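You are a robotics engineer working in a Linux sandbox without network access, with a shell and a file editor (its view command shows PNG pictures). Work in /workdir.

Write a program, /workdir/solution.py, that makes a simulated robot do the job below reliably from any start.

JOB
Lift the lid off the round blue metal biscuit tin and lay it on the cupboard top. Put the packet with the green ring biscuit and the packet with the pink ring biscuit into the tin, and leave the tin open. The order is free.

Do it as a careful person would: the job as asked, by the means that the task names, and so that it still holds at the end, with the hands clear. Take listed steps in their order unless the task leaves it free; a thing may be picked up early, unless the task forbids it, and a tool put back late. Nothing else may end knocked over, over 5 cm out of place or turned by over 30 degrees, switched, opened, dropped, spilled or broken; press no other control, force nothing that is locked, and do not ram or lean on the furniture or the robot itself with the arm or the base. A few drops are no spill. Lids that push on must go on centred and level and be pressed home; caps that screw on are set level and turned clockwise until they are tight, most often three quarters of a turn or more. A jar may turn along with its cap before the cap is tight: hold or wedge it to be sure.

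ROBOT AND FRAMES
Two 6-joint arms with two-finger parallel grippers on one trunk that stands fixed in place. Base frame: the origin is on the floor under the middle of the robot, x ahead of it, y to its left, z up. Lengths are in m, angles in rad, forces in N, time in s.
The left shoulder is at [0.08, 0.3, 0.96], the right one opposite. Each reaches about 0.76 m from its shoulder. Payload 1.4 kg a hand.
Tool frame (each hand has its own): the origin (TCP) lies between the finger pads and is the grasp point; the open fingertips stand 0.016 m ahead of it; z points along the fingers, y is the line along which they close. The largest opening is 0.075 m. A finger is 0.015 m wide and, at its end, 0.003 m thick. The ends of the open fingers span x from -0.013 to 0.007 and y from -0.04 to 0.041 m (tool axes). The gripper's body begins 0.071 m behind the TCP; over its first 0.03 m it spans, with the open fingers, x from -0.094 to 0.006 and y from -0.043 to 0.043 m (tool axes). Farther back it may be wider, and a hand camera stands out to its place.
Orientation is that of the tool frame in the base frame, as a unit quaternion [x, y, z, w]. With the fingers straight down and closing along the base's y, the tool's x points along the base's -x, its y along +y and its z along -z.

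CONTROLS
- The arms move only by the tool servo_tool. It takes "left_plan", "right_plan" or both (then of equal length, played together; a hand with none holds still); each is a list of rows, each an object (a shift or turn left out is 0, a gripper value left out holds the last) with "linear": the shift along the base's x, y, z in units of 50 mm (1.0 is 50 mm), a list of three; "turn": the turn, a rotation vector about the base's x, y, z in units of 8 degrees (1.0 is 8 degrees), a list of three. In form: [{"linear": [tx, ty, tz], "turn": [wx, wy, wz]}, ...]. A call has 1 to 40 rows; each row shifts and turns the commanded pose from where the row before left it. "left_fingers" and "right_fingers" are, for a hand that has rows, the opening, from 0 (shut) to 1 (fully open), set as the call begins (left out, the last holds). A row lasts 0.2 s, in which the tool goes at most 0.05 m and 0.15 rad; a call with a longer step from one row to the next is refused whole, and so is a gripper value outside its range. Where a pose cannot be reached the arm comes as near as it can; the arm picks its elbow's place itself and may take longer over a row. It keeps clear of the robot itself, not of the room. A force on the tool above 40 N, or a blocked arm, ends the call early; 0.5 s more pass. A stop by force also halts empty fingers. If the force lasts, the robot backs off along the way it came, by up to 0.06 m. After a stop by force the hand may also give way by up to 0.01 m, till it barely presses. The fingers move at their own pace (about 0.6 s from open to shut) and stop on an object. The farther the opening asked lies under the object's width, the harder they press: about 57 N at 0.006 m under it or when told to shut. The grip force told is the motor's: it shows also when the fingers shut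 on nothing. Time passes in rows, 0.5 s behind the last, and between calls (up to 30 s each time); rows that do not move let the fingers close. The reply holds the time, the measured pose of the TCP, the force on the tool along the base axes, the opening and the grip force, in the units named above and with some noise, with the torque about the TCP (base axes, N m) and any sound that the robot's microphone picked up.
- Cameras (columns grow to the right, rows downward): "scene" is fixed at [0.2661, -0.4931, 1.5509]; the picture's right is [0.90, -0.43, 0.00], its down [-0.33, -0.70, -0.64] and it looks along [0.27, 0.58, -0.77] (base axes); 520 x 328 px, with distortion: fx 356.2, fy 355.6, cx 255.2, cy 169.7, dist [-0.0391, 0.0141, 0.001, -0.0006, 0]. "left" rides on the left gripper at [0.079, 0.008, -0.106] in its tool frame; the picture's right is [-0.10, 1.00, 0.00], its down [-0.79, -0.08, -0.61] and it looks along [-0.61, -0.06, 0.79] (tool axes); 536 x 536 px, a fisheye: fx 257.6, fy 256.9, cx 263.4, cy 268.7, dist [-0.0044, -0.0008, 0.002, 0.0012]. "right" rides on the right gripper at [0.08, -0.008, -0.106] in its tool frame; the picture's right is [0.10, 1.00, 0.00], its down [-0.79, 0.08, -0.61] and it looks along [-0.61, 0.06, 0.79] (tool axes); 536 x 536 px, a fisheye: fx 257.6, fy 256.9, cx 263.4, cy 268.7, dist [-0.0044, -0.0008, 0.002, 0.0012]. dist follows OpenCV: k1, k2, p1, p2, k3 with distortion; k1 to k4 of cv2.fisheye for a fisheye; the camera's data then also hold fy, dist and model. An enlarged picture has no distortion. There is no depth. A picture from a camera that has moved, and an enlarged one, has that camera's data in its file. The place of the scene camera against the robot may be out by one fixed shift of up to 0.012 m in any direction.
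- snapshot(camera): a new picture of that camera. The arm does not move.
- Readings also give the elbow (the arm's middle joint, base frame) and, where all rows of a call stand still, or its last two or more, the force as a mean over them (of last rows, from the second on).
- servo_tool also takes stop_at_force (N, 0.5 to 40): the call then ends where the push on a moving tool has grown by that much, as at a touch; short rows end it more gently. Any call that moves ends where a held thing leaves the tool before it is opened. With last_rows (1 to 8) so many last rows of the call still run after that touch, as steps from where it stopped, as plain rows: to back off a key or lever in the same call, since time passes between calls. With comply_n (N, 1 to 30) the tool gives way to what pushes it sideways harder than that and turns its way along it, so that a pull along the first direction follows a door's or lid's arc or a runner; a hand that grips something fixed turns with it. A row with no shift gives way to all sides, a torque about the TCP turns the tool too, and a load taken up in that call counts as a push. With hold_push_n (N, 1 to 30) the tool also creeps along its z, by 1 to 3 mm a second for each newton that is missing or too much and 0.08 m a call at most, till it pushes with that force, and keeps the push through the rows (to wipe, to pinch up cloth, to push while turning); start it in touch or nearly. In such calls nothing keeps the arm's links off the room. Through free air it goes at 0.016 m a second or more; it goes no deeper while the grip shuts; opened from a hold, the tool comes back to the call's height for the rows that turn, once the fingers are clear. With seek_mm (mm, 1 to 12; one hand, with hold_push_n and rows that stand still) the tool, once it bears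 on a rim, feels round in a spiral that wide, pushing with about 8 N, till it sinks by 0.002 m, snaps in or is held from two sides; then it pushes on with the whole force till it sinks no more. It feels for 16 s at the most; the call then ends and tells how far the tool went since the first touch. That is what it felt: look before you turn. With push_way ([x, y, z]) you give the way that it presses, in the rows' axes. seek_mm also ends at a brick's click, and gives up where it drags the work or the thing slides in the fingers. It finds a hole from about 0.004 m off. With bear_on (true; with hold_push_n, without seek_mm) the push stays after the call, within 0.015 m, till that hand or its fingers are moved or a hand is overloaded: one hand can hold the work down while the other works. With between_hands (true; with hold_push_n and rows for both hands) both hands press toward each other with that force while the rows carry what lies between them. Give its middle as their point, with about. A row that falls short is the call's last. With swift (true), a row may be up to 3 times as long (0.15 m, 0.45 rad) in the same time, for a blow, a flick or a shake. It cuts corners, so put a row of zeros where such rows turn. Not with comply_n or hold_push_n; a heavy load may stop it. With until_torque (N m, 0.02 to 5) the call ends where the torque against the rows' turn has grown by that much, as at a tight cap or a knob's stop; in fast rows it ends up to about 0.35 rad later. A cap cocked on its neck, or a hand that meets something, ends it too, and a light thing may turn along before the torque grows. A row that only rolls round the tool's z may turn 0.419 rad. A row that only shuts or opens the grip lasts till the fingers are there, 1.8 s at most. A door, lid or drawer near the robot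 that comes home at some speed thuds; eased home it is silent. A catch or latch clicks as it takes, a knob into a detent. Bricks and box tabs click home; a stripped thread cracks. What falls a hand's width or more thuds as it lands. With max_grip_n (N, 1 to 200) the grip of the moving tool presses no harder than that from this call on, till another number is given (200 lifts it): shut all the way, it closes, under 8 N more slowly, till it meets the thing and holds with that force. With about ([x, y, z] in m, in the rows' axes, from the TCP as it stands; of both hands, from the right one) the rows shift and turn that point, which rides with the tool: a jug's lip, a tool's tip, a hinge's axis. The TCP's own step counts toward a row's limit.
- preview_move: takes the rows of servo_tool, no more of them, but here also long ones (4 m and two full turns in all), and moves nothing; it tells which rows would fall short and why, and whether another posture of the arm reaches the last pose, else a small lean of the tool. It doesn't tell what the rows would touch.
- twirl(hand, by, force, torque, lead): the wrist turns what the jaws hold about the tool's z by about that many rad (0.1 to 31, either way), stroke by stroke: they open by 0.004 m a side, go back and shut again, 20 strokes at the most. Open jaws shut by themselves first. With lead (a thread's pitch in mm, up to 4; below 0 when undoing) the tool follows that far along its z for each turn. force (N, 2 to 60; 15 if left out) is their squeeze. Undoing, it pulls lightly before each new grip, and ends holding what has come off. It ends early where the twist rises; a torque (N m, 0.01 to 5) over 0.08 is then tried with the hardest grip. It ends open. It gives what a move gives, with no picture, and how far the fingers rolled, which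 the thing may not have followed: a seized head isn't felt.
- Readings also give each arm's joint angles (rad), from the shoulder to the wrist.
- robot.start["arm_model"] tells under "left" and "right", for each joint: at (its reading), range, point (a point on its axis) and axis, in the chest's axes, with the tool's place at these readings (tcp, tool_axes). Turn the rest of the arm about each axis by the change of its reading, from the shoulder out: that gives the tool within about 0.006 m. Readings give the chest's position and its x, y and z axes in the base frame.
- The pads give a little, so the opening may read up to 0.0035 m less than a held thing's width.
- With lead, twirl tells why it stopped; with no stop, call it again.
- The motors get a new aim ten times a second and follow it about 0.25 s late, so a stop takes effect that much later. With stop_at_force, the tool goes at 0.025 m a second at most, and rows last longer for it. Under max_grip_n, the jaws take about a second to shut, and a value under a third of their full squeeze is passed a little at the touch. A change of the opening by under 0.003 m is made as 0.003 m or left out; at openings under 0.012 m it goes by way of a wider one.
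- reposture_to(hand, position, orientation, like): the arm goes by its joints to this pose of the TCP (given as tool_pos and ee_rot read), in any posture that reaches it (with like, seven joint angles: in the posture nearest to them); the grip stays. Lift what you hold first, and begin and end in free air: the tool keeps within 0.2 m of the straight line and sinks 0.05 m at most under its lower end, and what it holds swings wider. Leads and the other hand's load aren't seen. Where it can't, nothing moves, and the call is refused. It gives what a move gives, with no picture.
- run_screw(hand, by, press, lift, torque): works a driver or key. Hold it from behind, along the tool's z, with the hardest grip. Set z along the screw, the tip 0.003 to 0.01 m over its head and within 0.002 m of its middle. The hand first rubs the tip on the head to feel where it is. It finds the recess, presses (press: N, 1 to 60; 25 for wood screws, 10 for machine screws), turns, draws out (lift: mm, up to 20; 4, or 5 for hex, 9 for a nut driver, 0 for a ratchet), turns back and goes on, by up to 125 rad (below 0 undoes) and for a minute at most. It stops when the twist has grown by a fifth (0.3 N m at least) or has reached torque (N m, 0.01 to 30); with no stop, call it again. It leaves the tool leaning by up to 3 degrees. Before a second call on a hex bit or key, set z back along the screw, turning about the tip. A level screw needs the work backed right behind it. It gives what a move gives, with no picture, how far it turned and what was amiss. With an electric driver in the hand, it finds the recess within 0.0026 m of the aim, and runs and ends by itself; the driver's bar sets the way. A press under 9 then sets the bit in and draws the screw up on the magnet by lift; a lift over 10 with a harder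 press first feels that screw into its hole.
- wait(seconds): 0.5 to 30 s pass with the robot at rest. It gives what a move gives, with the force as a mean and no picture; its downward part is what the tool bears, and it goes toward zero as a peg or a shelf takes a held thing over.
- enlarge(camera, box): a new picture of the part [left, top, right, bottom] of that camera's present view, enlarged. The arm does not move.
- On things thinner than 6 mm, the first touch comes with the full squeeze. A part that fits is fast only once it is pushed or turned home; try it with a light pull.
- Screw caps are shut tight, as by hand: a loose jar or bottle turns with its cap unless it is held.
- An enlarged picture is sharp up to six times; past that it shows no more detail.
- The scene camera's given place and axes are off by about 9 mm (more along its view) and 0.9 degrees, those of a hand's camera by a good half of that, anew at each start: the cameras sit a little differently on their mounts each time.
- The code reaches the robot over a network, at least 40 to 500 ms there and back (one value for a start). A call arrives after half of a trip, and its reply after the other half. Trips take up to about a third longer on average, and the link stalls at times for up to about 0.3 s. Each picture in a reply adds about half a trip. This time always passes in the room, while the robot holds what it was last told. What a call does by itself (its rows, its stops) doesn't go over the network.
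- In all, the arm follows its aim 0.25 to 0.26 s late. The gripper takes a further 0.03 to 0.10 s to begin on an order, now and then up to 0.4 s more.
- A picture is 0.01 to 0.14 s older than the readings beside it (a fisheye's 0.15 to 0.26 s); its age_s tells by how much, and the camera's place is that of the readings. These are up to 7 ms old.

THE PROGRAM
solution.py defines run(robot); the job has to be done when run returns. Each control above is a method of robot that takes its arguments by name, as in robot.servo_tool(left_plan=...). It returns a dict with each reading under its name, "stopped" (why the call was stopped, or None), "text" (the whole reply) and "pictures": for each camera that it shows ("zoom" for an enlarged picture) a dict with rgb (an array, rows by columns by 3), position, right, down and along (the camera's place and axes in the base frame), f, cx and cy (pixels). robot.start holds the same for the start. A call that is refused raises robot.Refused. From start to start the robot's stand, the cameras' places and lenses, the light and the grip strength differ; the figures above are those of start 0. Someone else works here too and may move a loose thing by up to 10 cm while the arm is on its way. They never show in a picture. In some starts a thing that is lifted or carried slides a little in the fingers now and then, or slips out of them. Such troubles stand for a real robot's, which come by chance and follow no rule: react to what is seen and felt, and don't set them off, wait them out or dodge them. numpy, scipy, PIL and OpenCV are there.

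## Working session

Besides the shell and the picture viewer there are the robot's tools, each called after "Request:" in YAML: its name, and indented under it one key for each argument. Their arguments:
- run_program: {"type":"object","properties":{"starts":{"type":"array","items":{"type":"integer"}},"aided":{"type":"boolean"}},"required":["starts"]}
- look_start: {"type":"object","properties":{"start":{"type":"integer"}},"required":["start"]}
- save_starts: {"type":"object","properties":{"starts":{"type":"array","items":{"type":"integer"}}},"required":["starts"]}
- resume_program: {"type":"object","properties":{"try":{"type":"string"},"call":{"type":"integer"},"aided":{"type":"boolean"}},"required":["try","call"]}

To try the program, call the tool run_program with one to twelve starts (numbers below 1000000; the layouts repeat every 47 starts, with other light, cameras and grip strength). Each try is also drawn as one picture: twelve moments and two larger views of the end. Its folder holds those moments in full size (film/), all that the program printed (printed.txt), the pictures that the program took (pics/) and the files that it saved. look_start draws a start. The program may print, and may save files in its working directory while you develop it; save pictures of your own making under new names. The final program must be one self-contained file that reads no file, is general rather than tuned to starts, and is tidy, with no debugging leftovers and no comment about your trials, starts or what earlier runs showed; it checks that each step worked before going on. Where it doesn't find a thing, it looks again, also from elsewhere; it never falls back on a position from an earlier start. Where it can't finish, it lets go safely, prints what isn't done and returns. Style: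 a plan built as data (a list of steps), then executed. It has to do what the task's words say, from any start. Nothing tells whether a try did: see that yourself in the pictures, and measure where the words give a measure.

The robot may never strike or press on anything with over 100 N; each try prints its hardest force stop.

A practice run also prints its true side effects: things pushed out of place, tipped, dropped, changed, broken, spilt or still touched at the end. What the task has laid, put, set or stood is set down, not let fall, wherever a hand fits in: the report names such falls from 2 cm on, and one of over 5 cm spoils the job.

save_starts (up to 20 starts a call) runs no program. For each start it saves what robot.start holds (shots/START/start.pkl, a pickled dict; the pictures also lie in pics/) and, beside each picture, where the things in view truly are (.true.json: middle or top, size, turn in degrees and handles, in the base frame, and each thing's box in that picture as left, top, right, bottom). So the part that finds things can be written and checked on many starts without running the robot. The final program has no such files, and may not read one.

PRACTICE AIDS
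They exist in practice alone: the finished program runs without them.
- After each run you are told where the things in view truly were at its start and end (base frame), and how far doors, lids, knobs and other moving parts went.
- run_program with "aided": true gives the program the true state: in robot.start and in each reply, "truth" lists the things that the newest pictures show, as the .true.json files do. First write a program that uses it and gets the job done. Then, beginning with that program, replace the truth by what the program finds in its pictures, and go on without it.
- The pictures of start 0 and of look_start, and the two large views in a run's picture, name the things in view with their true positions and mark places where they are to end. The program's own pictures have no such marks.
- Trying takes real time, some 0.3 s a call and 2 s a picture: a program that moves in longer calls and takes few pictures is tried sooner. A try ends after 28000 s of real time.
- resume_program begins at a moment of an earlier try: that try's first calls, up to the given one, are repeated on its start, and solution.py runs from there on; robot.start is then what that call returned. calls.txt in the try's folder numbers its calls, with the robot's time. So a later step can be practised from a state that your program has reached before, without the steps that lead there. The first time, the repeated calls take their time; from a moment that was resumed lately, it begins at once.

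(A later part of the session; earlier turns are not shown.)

View /tmp/moved.png

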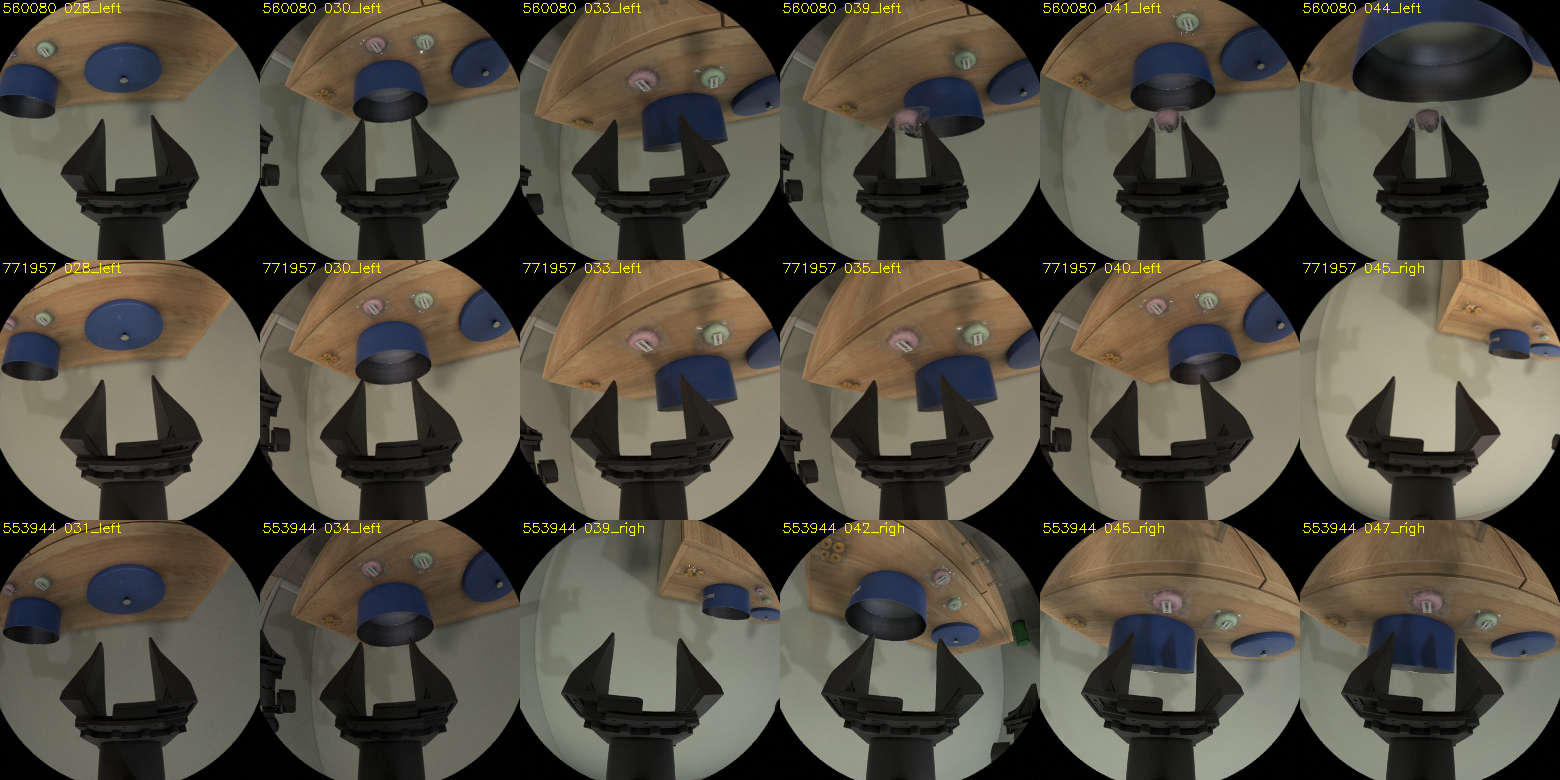

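View /tmp/last.png

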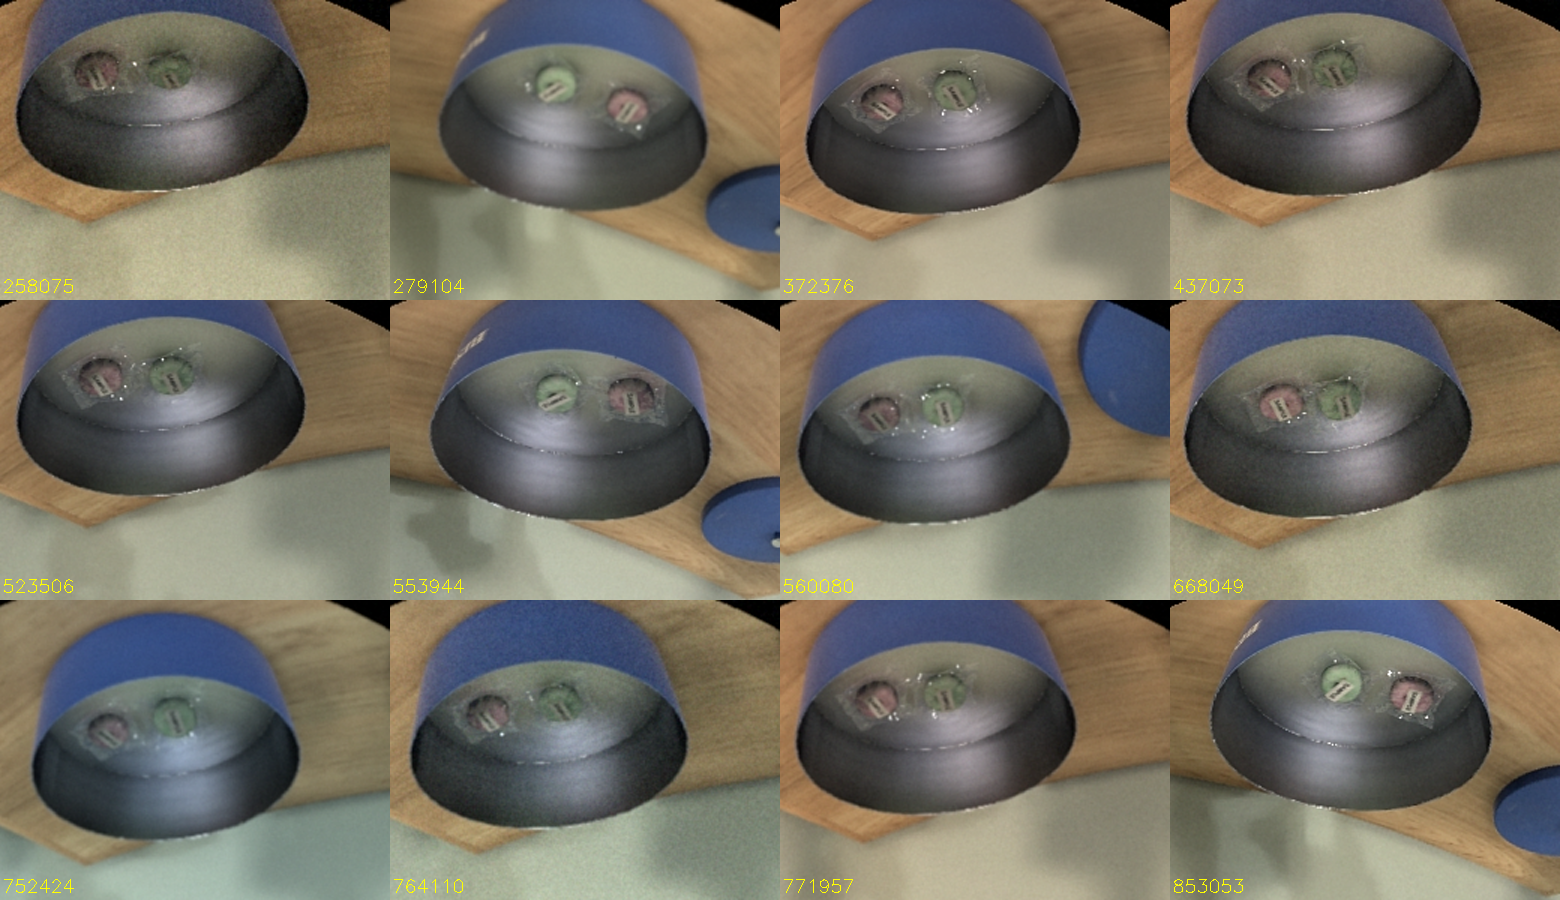

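Request:
run_program:
  starts: [646557,229722,325564,571249,739260,347280,545578,79299,767886,812989,910223,217407]
  aided: false

```text
start 646557: the program ran to its end; ended at 136 s after 61 calls; force stops 0; side effects: none; picture: runs/035_start646557/film.png
truly, at the start (base frame, m): biscuit tin middle [0.68, 0.0, 0.842], turned 0.0 degrees; sample packet middle [0.57, 0.13, 0.809], turned 0.0 degrees; sample packet middle [0.535, 0.04, 0.809], turned 0.0 degrees; four-ring packet middle [0.6, -0.18, 0.807], turned 0.0 degrees; lid middle [0.68, 0.0, 0.888], turned 0.0 degrees
truly, at the end (base frame, m): biscuit tin middle [0.677, 0.003, 0.842], turned -1.0 degrees; sample packet middle [0.691, 0.021, 0.815]; sample packet middle [0.661, -0.042, 0.814]; four-ring packet middle [0.6, -0.18, 0.807], turned 0.0 degrees; lid middle [0.691, 0.296, 0.817], turned 26.0 degrees
truly, parts that move: right stock cupboard door turns from 0 (shut) to 108 (open) degrees: 0 at the start, 0 to 0 on the way, 0 at the end; left stock cupboard door turns from 0 (shut) to 108 (open) degrees: 0 at the start, 0 to 0 on the way, 0 at the end

start 229722: the program ran to its end; ended at 130 s after 62 calls; force stops 0; side effects: none; picture: runs/035_start229722/film.png
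truly, at the start (base frame, m): biscuit tin middle [0.68, 0.0, 0.842], turned 0.0 degrees; sample packet middle [0.57, 0.13, 0.809], turned 0.0 degrees; sample packet middle [0.535, 0.04, 0.809], turned 0.0 degrees; four-ring packet middle [0.6, -0.18, 0.807], turned 0.0 degrees; lid middle [0.68, 0.0, 0.888], turned 0.0 degrees
truly, at the end (base frame, m): biscuit tin middle [0.675, 0.004, 0.842], turned 0.0 degrees; sample packet middle [0.688, 0.02, 0.815]; sample packet middle [0.664, -0.042, 0.814]; four-ring packet middle [0.6, -0.18, 0.807], turned 0.0 degrees; lid middle [0.687, 0.302, 0.817], turned 27.0 degrees
truly, parts that move: left stock cupboard door turns from 0 (shut) to 108 (open) degrees: 0 at the start, 0 to 0 on the way, 0 at the end; right stock cupboard door turns from 0 (shut) to 108 (open) degrees: 0 at the start, 0 to 0 on the way, 0 at the end

start 325564: the program ran to its end; ended at 138 s after 62 calls; force stops 0; side effects: none; picture: runs/035_start325564/film.png
truly, at the start (base frame, m): biscuit tin middle [0.68, 0.0, 0.842], turned 0.0 degrees; sample packet middle [0.57, 0.13, 0.809], turned 0.0 degrees; sample packet middle [0.535, 0.04, 0.809], turned 0.0 degrees; four-ring packet middle [0.6, -0.18, 0.807], turned 0.0 degrees; lid middle [0.68, 0.0, 0.888], turned 0.0 degrees
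truly, at the end (base frame, m): biscuit tin middle [0.676, 0.004, 0.842], turned -1.0 degrees; sample packet middle [0.688, 0.017, 0.814]; sample packet middle [0.66, -0.043, 0.814]; four-ring packet middle [0.6, -0.18, 0.807], turned 0.0 degrees; lid middle [0.696, 0.299, 0.817], turned 25.0 degrees
truly, parts that move: left stock cupboard door turns from 0 (shut) to 108 (open) degrees: 0 at the start, 0 to 0 on the way, 0 at the end; right stock cupboard door turns from 0 (shut) to 108 (open) degrees: 0 at the start, 0 to 0 on the way, 0 at the end

start 571249: the program ran to its end; ended at 130 s after 61 calls; force stops 0; side effects: none; picture: runs/035_start571249/film.png
truly, at the start (base frame, m): biscuit tin middle [0.68, 0.0, 0.842], turned 0.0 degrees; sample packet middle [0.57, 0.13, 0.809], turned 0.0 degrees; sample packet middle [0.535, 0.04, 0.809], turned 0.0 degrees; four-ring packet middle [0.6, -0.18, 0.807], turned 0.0 degrees; lid middle [0.68, 0.0, 0.888], turned 0.0 degrees
truly, at the end (base frame, m): biscuit tin middle [0.675, 0.006, 0.842], turned -1.0 degrees; sample packet middle [0.679, 0.011, 0.82]; sample packet middle [0.671, -0.041, 0.814]; four-ring packet middle [0.6, -0.18, 0.807], turned 0.0 degrees; lid middle [0.685, 0.301, 0.817], turned 26.0 degrees
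truly, parts that move: left stock cupboard door turns from 0 (shut) to 108 (open) degrees: 0 at the start, 0 to 0 on the way, 0 at the end; right stock cupboard door turns from 0 (shut) to 108 (open) degrees: 0 at the start, 0 to 0 on the way, 0 at the end

start 739260: the program ran to its end; ended at 142 s after 62 calls; force stops 0; side effects: none; picture: runs/035_start739260/film.png
truly, at the start (base frame, m): biscuit tin middle [0.68, 0.0, 0.842], turned 0.0 degrees; sample packet middle [0.57, 0.13, 0.809], turned 0.0 degrees; sample packet middle [0.535, 0.04, 0.809], turned 0.0 degrees; four-ring packet middle [0.6, -0.18, 0.807], turned 0.0 degrees; lid middle [0.68, 0.0, 0.888], turned 0.0 degrees
truly, at the end (base frame, m): biscuit tin middle [0.677, 0.003, 0.842], turned -1.0 degrees; sample packet middle [0.688, 0.021, 0.815]; sample packet middle [0.662, -0.044, 0.814]; four-ring packet middle [0.6, -0.18, 0.807], turned 0.0 degrees; lid middle [0.697, 0.292, 0.817], turned 25.0 degrees
truly, parts that move: right stock cupboard door turns from 0 (shut) to 108 (open) degrees: 0 at the start, 0 to 0 on the way, 0 at the end; left stock cupboard door turns from 0 (shut) to 108 (open) degrees: 0 at the start, 0 to 0 on the way, 0 at the end

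start 347280: the program ran to its end; ended at 133 s after 63 calls; force stops 0; side effects: none; picture: runs/035_start347280/film.png
truly, at the start (base frame, m): biscuit tin middle [0.68, 0.0, 0.842], turned 0.0 degrees; sample packet middle [0.57, 0.13, 0.809], turned 0.0 degrees; sample packet middle [0.535, 0.04, 0.809], turned 0.0 degrees; four-ring packet middle [0.6, -0.18, 0.807], turned 0.0 degrees; lid middle [0.68, 0.0, 0.888], turned 0.0 degrees
truly, at the end (base frame, m): biscuit tin middle [0.676, 0.004, 0.842], turned -1.0 degrees; sample packet middle [0.696, 0.008, 0.814]; sample packet middle [0.657, -0.039, 0.814]; four-ring packet middle [0.6, -0.18, 0.807], turned 0.0 degrees; lid middle [0.694, 0.293, 0.817], turned 25.0 degrees
truly, parts that move: right stock cupboard door turns from 0 (shut) to 108 (open) degrees: 0 at the start, 0 to 0 on the way, 0 at the end; left stock cupboard door turns from 0 (shut) to 108 (open) degrees: 0 at the start, 0 to 0 on the way, 0 at the end

start 545578: the program ran to its end; ended at 140 s after 62 calls; force stops 0; side effects: none; picture: runs/035_start545578/film.png
truly, at the start (base frame, m): biscuit tin middle [0.68, 0.0, 0.842], turned 0.0 degrees; sample packet middle [0.57, 0.13, 0.809], turned 0.0 degrees; sample packet middle [0.535, 0.04, 0.809], turned 0.0 degrees; four-ring packet middle [0.6, -0.18, 0.807], turned 0.0 degrees; lid middle [0.68, 0.0, 0.888], turned 0.0 degrees
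truly, at the end (base frame, m): biscuit tin middle [0.67, 0.01, 0.842], turned 1.0 degrees; sample packet middle [0.686, 0.015, 0.815]; sample packet middle [0.648, -0.03, 0.814]; four-ring packet middle [0.6, -0.18, 0.807], turned 0.0 degrees; lid middle [0.689, 0.3, 0.817], turned 24.0 degrees
truly, parts that move: right stock cupboard door turns from 0 (shut) to 108 (open) degrees: 0 at the start, 0 to 0 on the way, 0 at the end; left stock cupboard door turns from 0 (shut) to 108 (open) degrees: 0 at the start, 0 to 0 on the way, 0 at the end

start 79299: the program ran to its end; ended at 178 s after 82 calls; force stops 0; side effects: none; picture: runs/035_start79299/film.png
truly, at the start (base frame, m): biscuit tin middle [0.68, 0.05, 0.842], turned 0.0 degrees; sample packet middle [0.57, 0.18, 0.809], turned 0.0 degrees; sample packet middle [0.535, 0.09, 0.809], turned 0.0 degrees; four-ring packet middle [0.6, -0.13, 0.807], turned 0.0 degrees; lid middle [0.68, 0.05, 0.888], turned 0.0 degrees
truly, at the end (base frame, m): biscuit tin middle [0.679, 0.042, 0.842], turned -2.0 degrees; sample packet middle [0.692, 0.049, 0.816]; sample packet middle [0.668, 0.0, 0.814]; four-ring packet middle [0.6, -0.13, 0.807], turned 0.0 degrees; lid middle [0.698, 0.336, 0.817], turned 25.0 degrees
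truly, parts that move: right stock cupboard door turns from 0 (shut) to 108 (open) degrees: 0 at the start, 0 to 0 on the way, 0 at the end; left stock cupboard door turns from 0 (shut) to 108 (open) degrees: 0 at the start, 0 to 0 on the way, 0 at the end
Could not pick up the pink packet: the tin is not where it was

start 767886: the program ran to its end; ended at 213 s after 89 calls; force stops 0; side effects: none; picture: runs/035_start767886/film.png
truly, at the start (base frame, m): biscuit tin middle [0.68, -0.05, 0.842], turned 0.0 degrees; sample packet middle [0.57, 0.08, 0.809], turned 0.0 degrees; sample packet middle [0.535, -0.01, 0.809], turned 0.0 degrees; four-ring packet middle [0.6, -0.23, 0.807], turned 0.0 degrees; lid middle [0.68, -0.05, 0.888], turned 0.0 degrees
truly, at the end (base frame, m): biscuit tin middle [0.675, -0.058, 0.842], turned 3.0 degrees; sample packet middle [0.68, -0.076, 0.814]; sample packet middle [0.66, -0.016, 0.815]; four-ring packet middle [0.6, -0.23, 0.807], turned 0.0 degrees; lid middle [0.688, 0.251, 0.817], turned 25.0 degrees
truly, parts that move: right stock cupboard door turns from 0 (shut) to 108 (open) degrees: 0 at the start, 0 to 0 on the way, 0 at the end; left stock cupboard door turns from 0 (shut) to 108 (open) degrees: 0 at the start, 0 to 0 on the way, 0 at the end
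Could not pick up the pink packet: the tin is not where it was

start 812989: the program ran to its end; ended at 128 s after 63 calls; force stops 0; side effects: none; picture: runs/035_start812989/film.png
truly, at the start (base frame, m): biscuit tin middle [0.68, 0.05, 0.842], turned 0.0 degrees; sample packet middle [0.57, 0.18, 0.809], turned 0.0 degrees; sample packet middle [0.535, 0.09, 0.809], turned 0.0 degrees; four-ring packet middle [0.6, -0.13, 0.807], turned 0.0 degrees; lid middle [0.68, 0.05, 0.888], turned 0.0 degrees
truly, at the end (base frame, m): biscuit tin middle [0.677, 0.054, 0.842], turned 0.0 degrees; sample packet middle [0.682, 0.061, 0.816]; sample packet middle [0.668, 0.009, 0.814]; four-ring packet middle [0.6, -0.13, 0.807], turned 0.0 degrees; lid middle [0.696, 0.345, 0.817], turned 26.0 degrees
truly, parts that move: left stock cupboard door turns from 0 (shut) to 108 (open) degrees: 0 at the start, 0 to 0 on the way, 0 at the end; right stock cupboard door turns from 0 (shut) to 108 (open) degrees: 0 at the start, 0 to 0 on the way, 0 at the end

start 910223: the program ran to its end; ended at 201 s after 89 calls; force stops 0; side effects: none; picture: runs/035_start910223/film.png
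truly, at the start (base frame, m): biscuit tin middle [0.68, -0.05, 0.842], turned 0.0 degrees; sample packet middle [0.57, 0.08, 0.809], turned 0.0 degrees; sample packet middle [0.535, -0.01, 0.809], turned 0.0 degrees; four-ring packet middle [0.6, -0.23, 0.807], turned 0.0 degrees; lid middle [0.68, -0.05, 0.888], turned 0.0 degrees
truly, at the end (base frame, m): biscuit tin middle [0.687, -0.052, 0.842], turned 3.0 degrees; sample packet middle [0.698, -0.07, 0.814]; sample packet middle [0.68, -0.011, 0.814]; four-ring packet middle [0.6, -0.23, 0.807], turned 0.0 degrees; lid middle [0.69, 0.252, 0.817], turned 24.0 degrees
truly, parts that move: left stock cupboard door turns from 0 (shut) to 108 (open) degrees: 0 at the start, 0 to 0 on the way, 0 at the end; right stock cupboard door turns from 0 (shut) to 108 (open) degrees: 0 at the start, 0 to 0 on the way, 0 at the end
Could not pick up the pink packet: the tin is not where it was

start 217407: the program ran to its end; ended at 139 s after 63 calls; force stops 0; side effects: none; picture: runs/035_start217407/film.png
truly, at the start (base frame, m): biscuit tin middle [0.68, 0.0, 0.842], turned 0.0 degrees; sample packet middle [0.57, 0.13, 0.809], turned 0.0 degrees; sample packet middle [0.535, 0.04, 0.809], turned 0.0 degrees; four-ring packet middle [0.6, -0.18, 0.807], turned 0.0 degrees; lid middle [0.68, 0.0, 0.888], turned 0.0 degrees
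truly, at the end (base frame, m): biscuit tin middle [0.675, 0.004, 0.842], turned -1.0 degrees; sample packet middle [0.689, 0.014, 0.815]; sample packet middle [0.654, -0.035, 0.814]; four-ring packet middle [0.6, -0.18, 0.807], turned 0.0 degrees; lid middle [0.688, 0.3, 0.817], turned 26.0 degrees
truly, parts that move: left stock cupboard door turns from 0 (shut) to 108 (open) degrees: 0 at the start, 0 to 0 on the way, 0 at the end; right stock cupboard door turns from 0 (shut) to 108 (open) degrees: 0 at the start, 0 to 0 on the way, 0 at the end
```

```bash
cd /workdir && python3 - <<'EOF'
import glob,cv2,numpy as np,os
ims=[]
for d in sorted(glob.glob('runs/035_*')):
    f=sorted(glob.glob(d+'/pics/*.png'))[-1]
    im=cv2.imread(f)[0:200,150:410]; im=np.clip(im*(110/im.mean()),0,255).astype(np.uint8)
    cv2.putText(im,d[14:],(2,194),0,0.5,(0,255,255),1); ims.append(im)
rows=[np.hstack(ims[i:i+6]) for i in range(0,12,6)]
for s in (79299,767886,910223):
    fs=sorted(glob.glob(f'runs/035_start{s}/film/*'))
    t=[cv2.resize(cv2.imread(fs[i]),(260,170)) for i in (3,4,5,6,7,11)]
    cv2.putText(t[0],str(s),(2,14),0,0.5,(0,255,255),1); rows.append(np.hstack(t))
cv2.imwrite('/tmp/last2.png',np.vstack(rows))
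EOF
md5sum solution.py runs/035_start217407/solution.py; cat runs/03[45]_*/printed.txt | sort | uniq -c
```

```text
36cd85e1f08385831f85178f6dc5b4f6  solution.py
36cd85e1f08385831f85178f6dc5b4f6  runs/035_start217407/solution.py
      5 Could not pick up the pink packet: the tin is not where it was
```

View /tmp/last2.png

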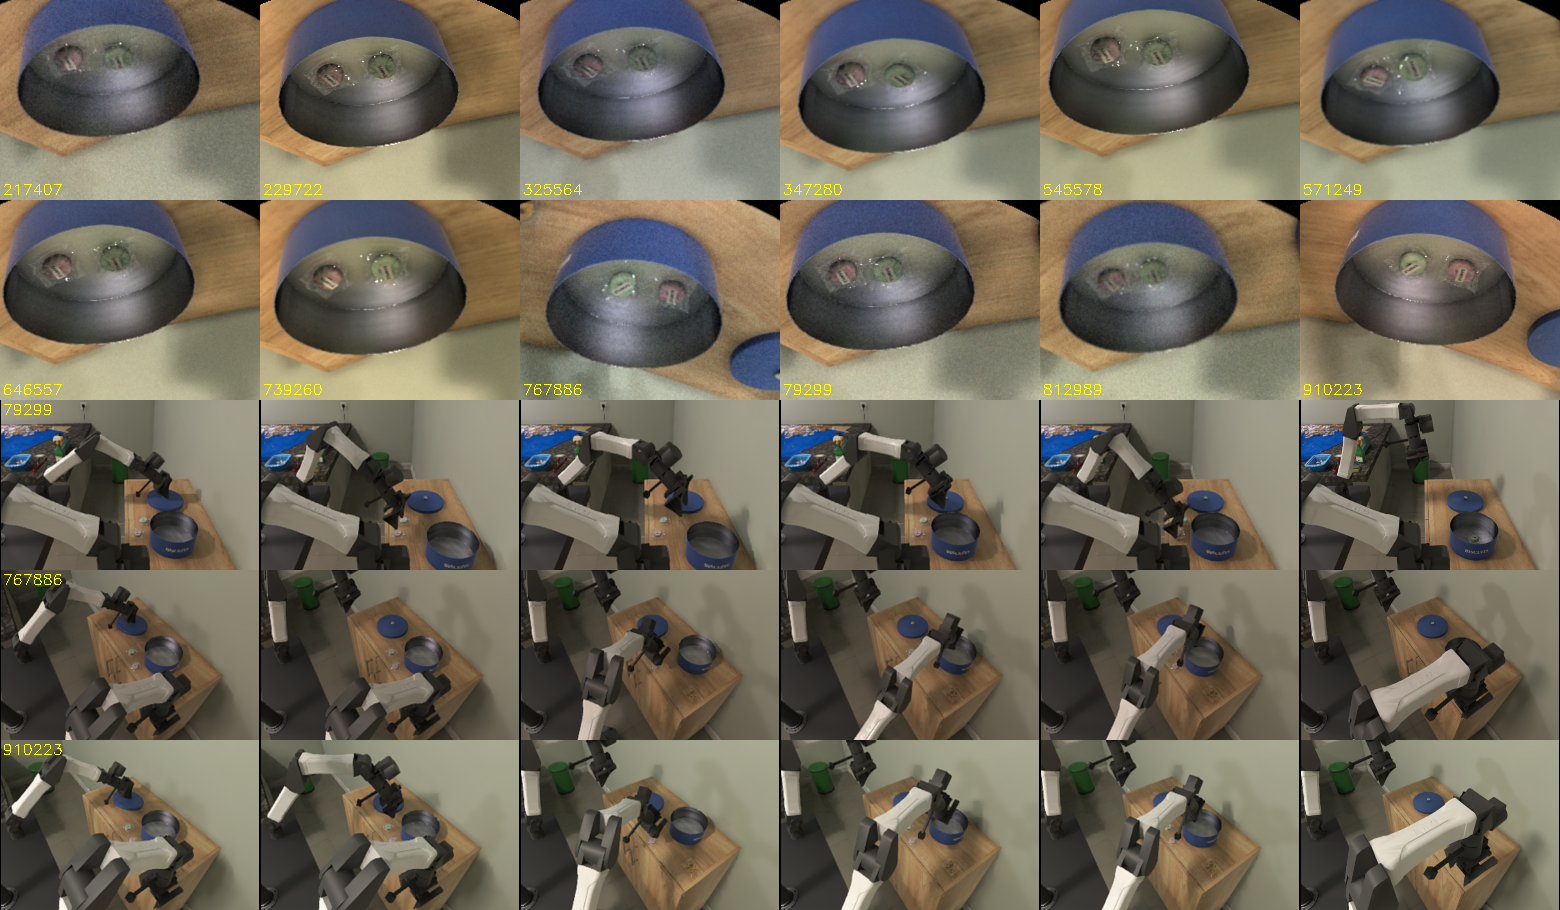

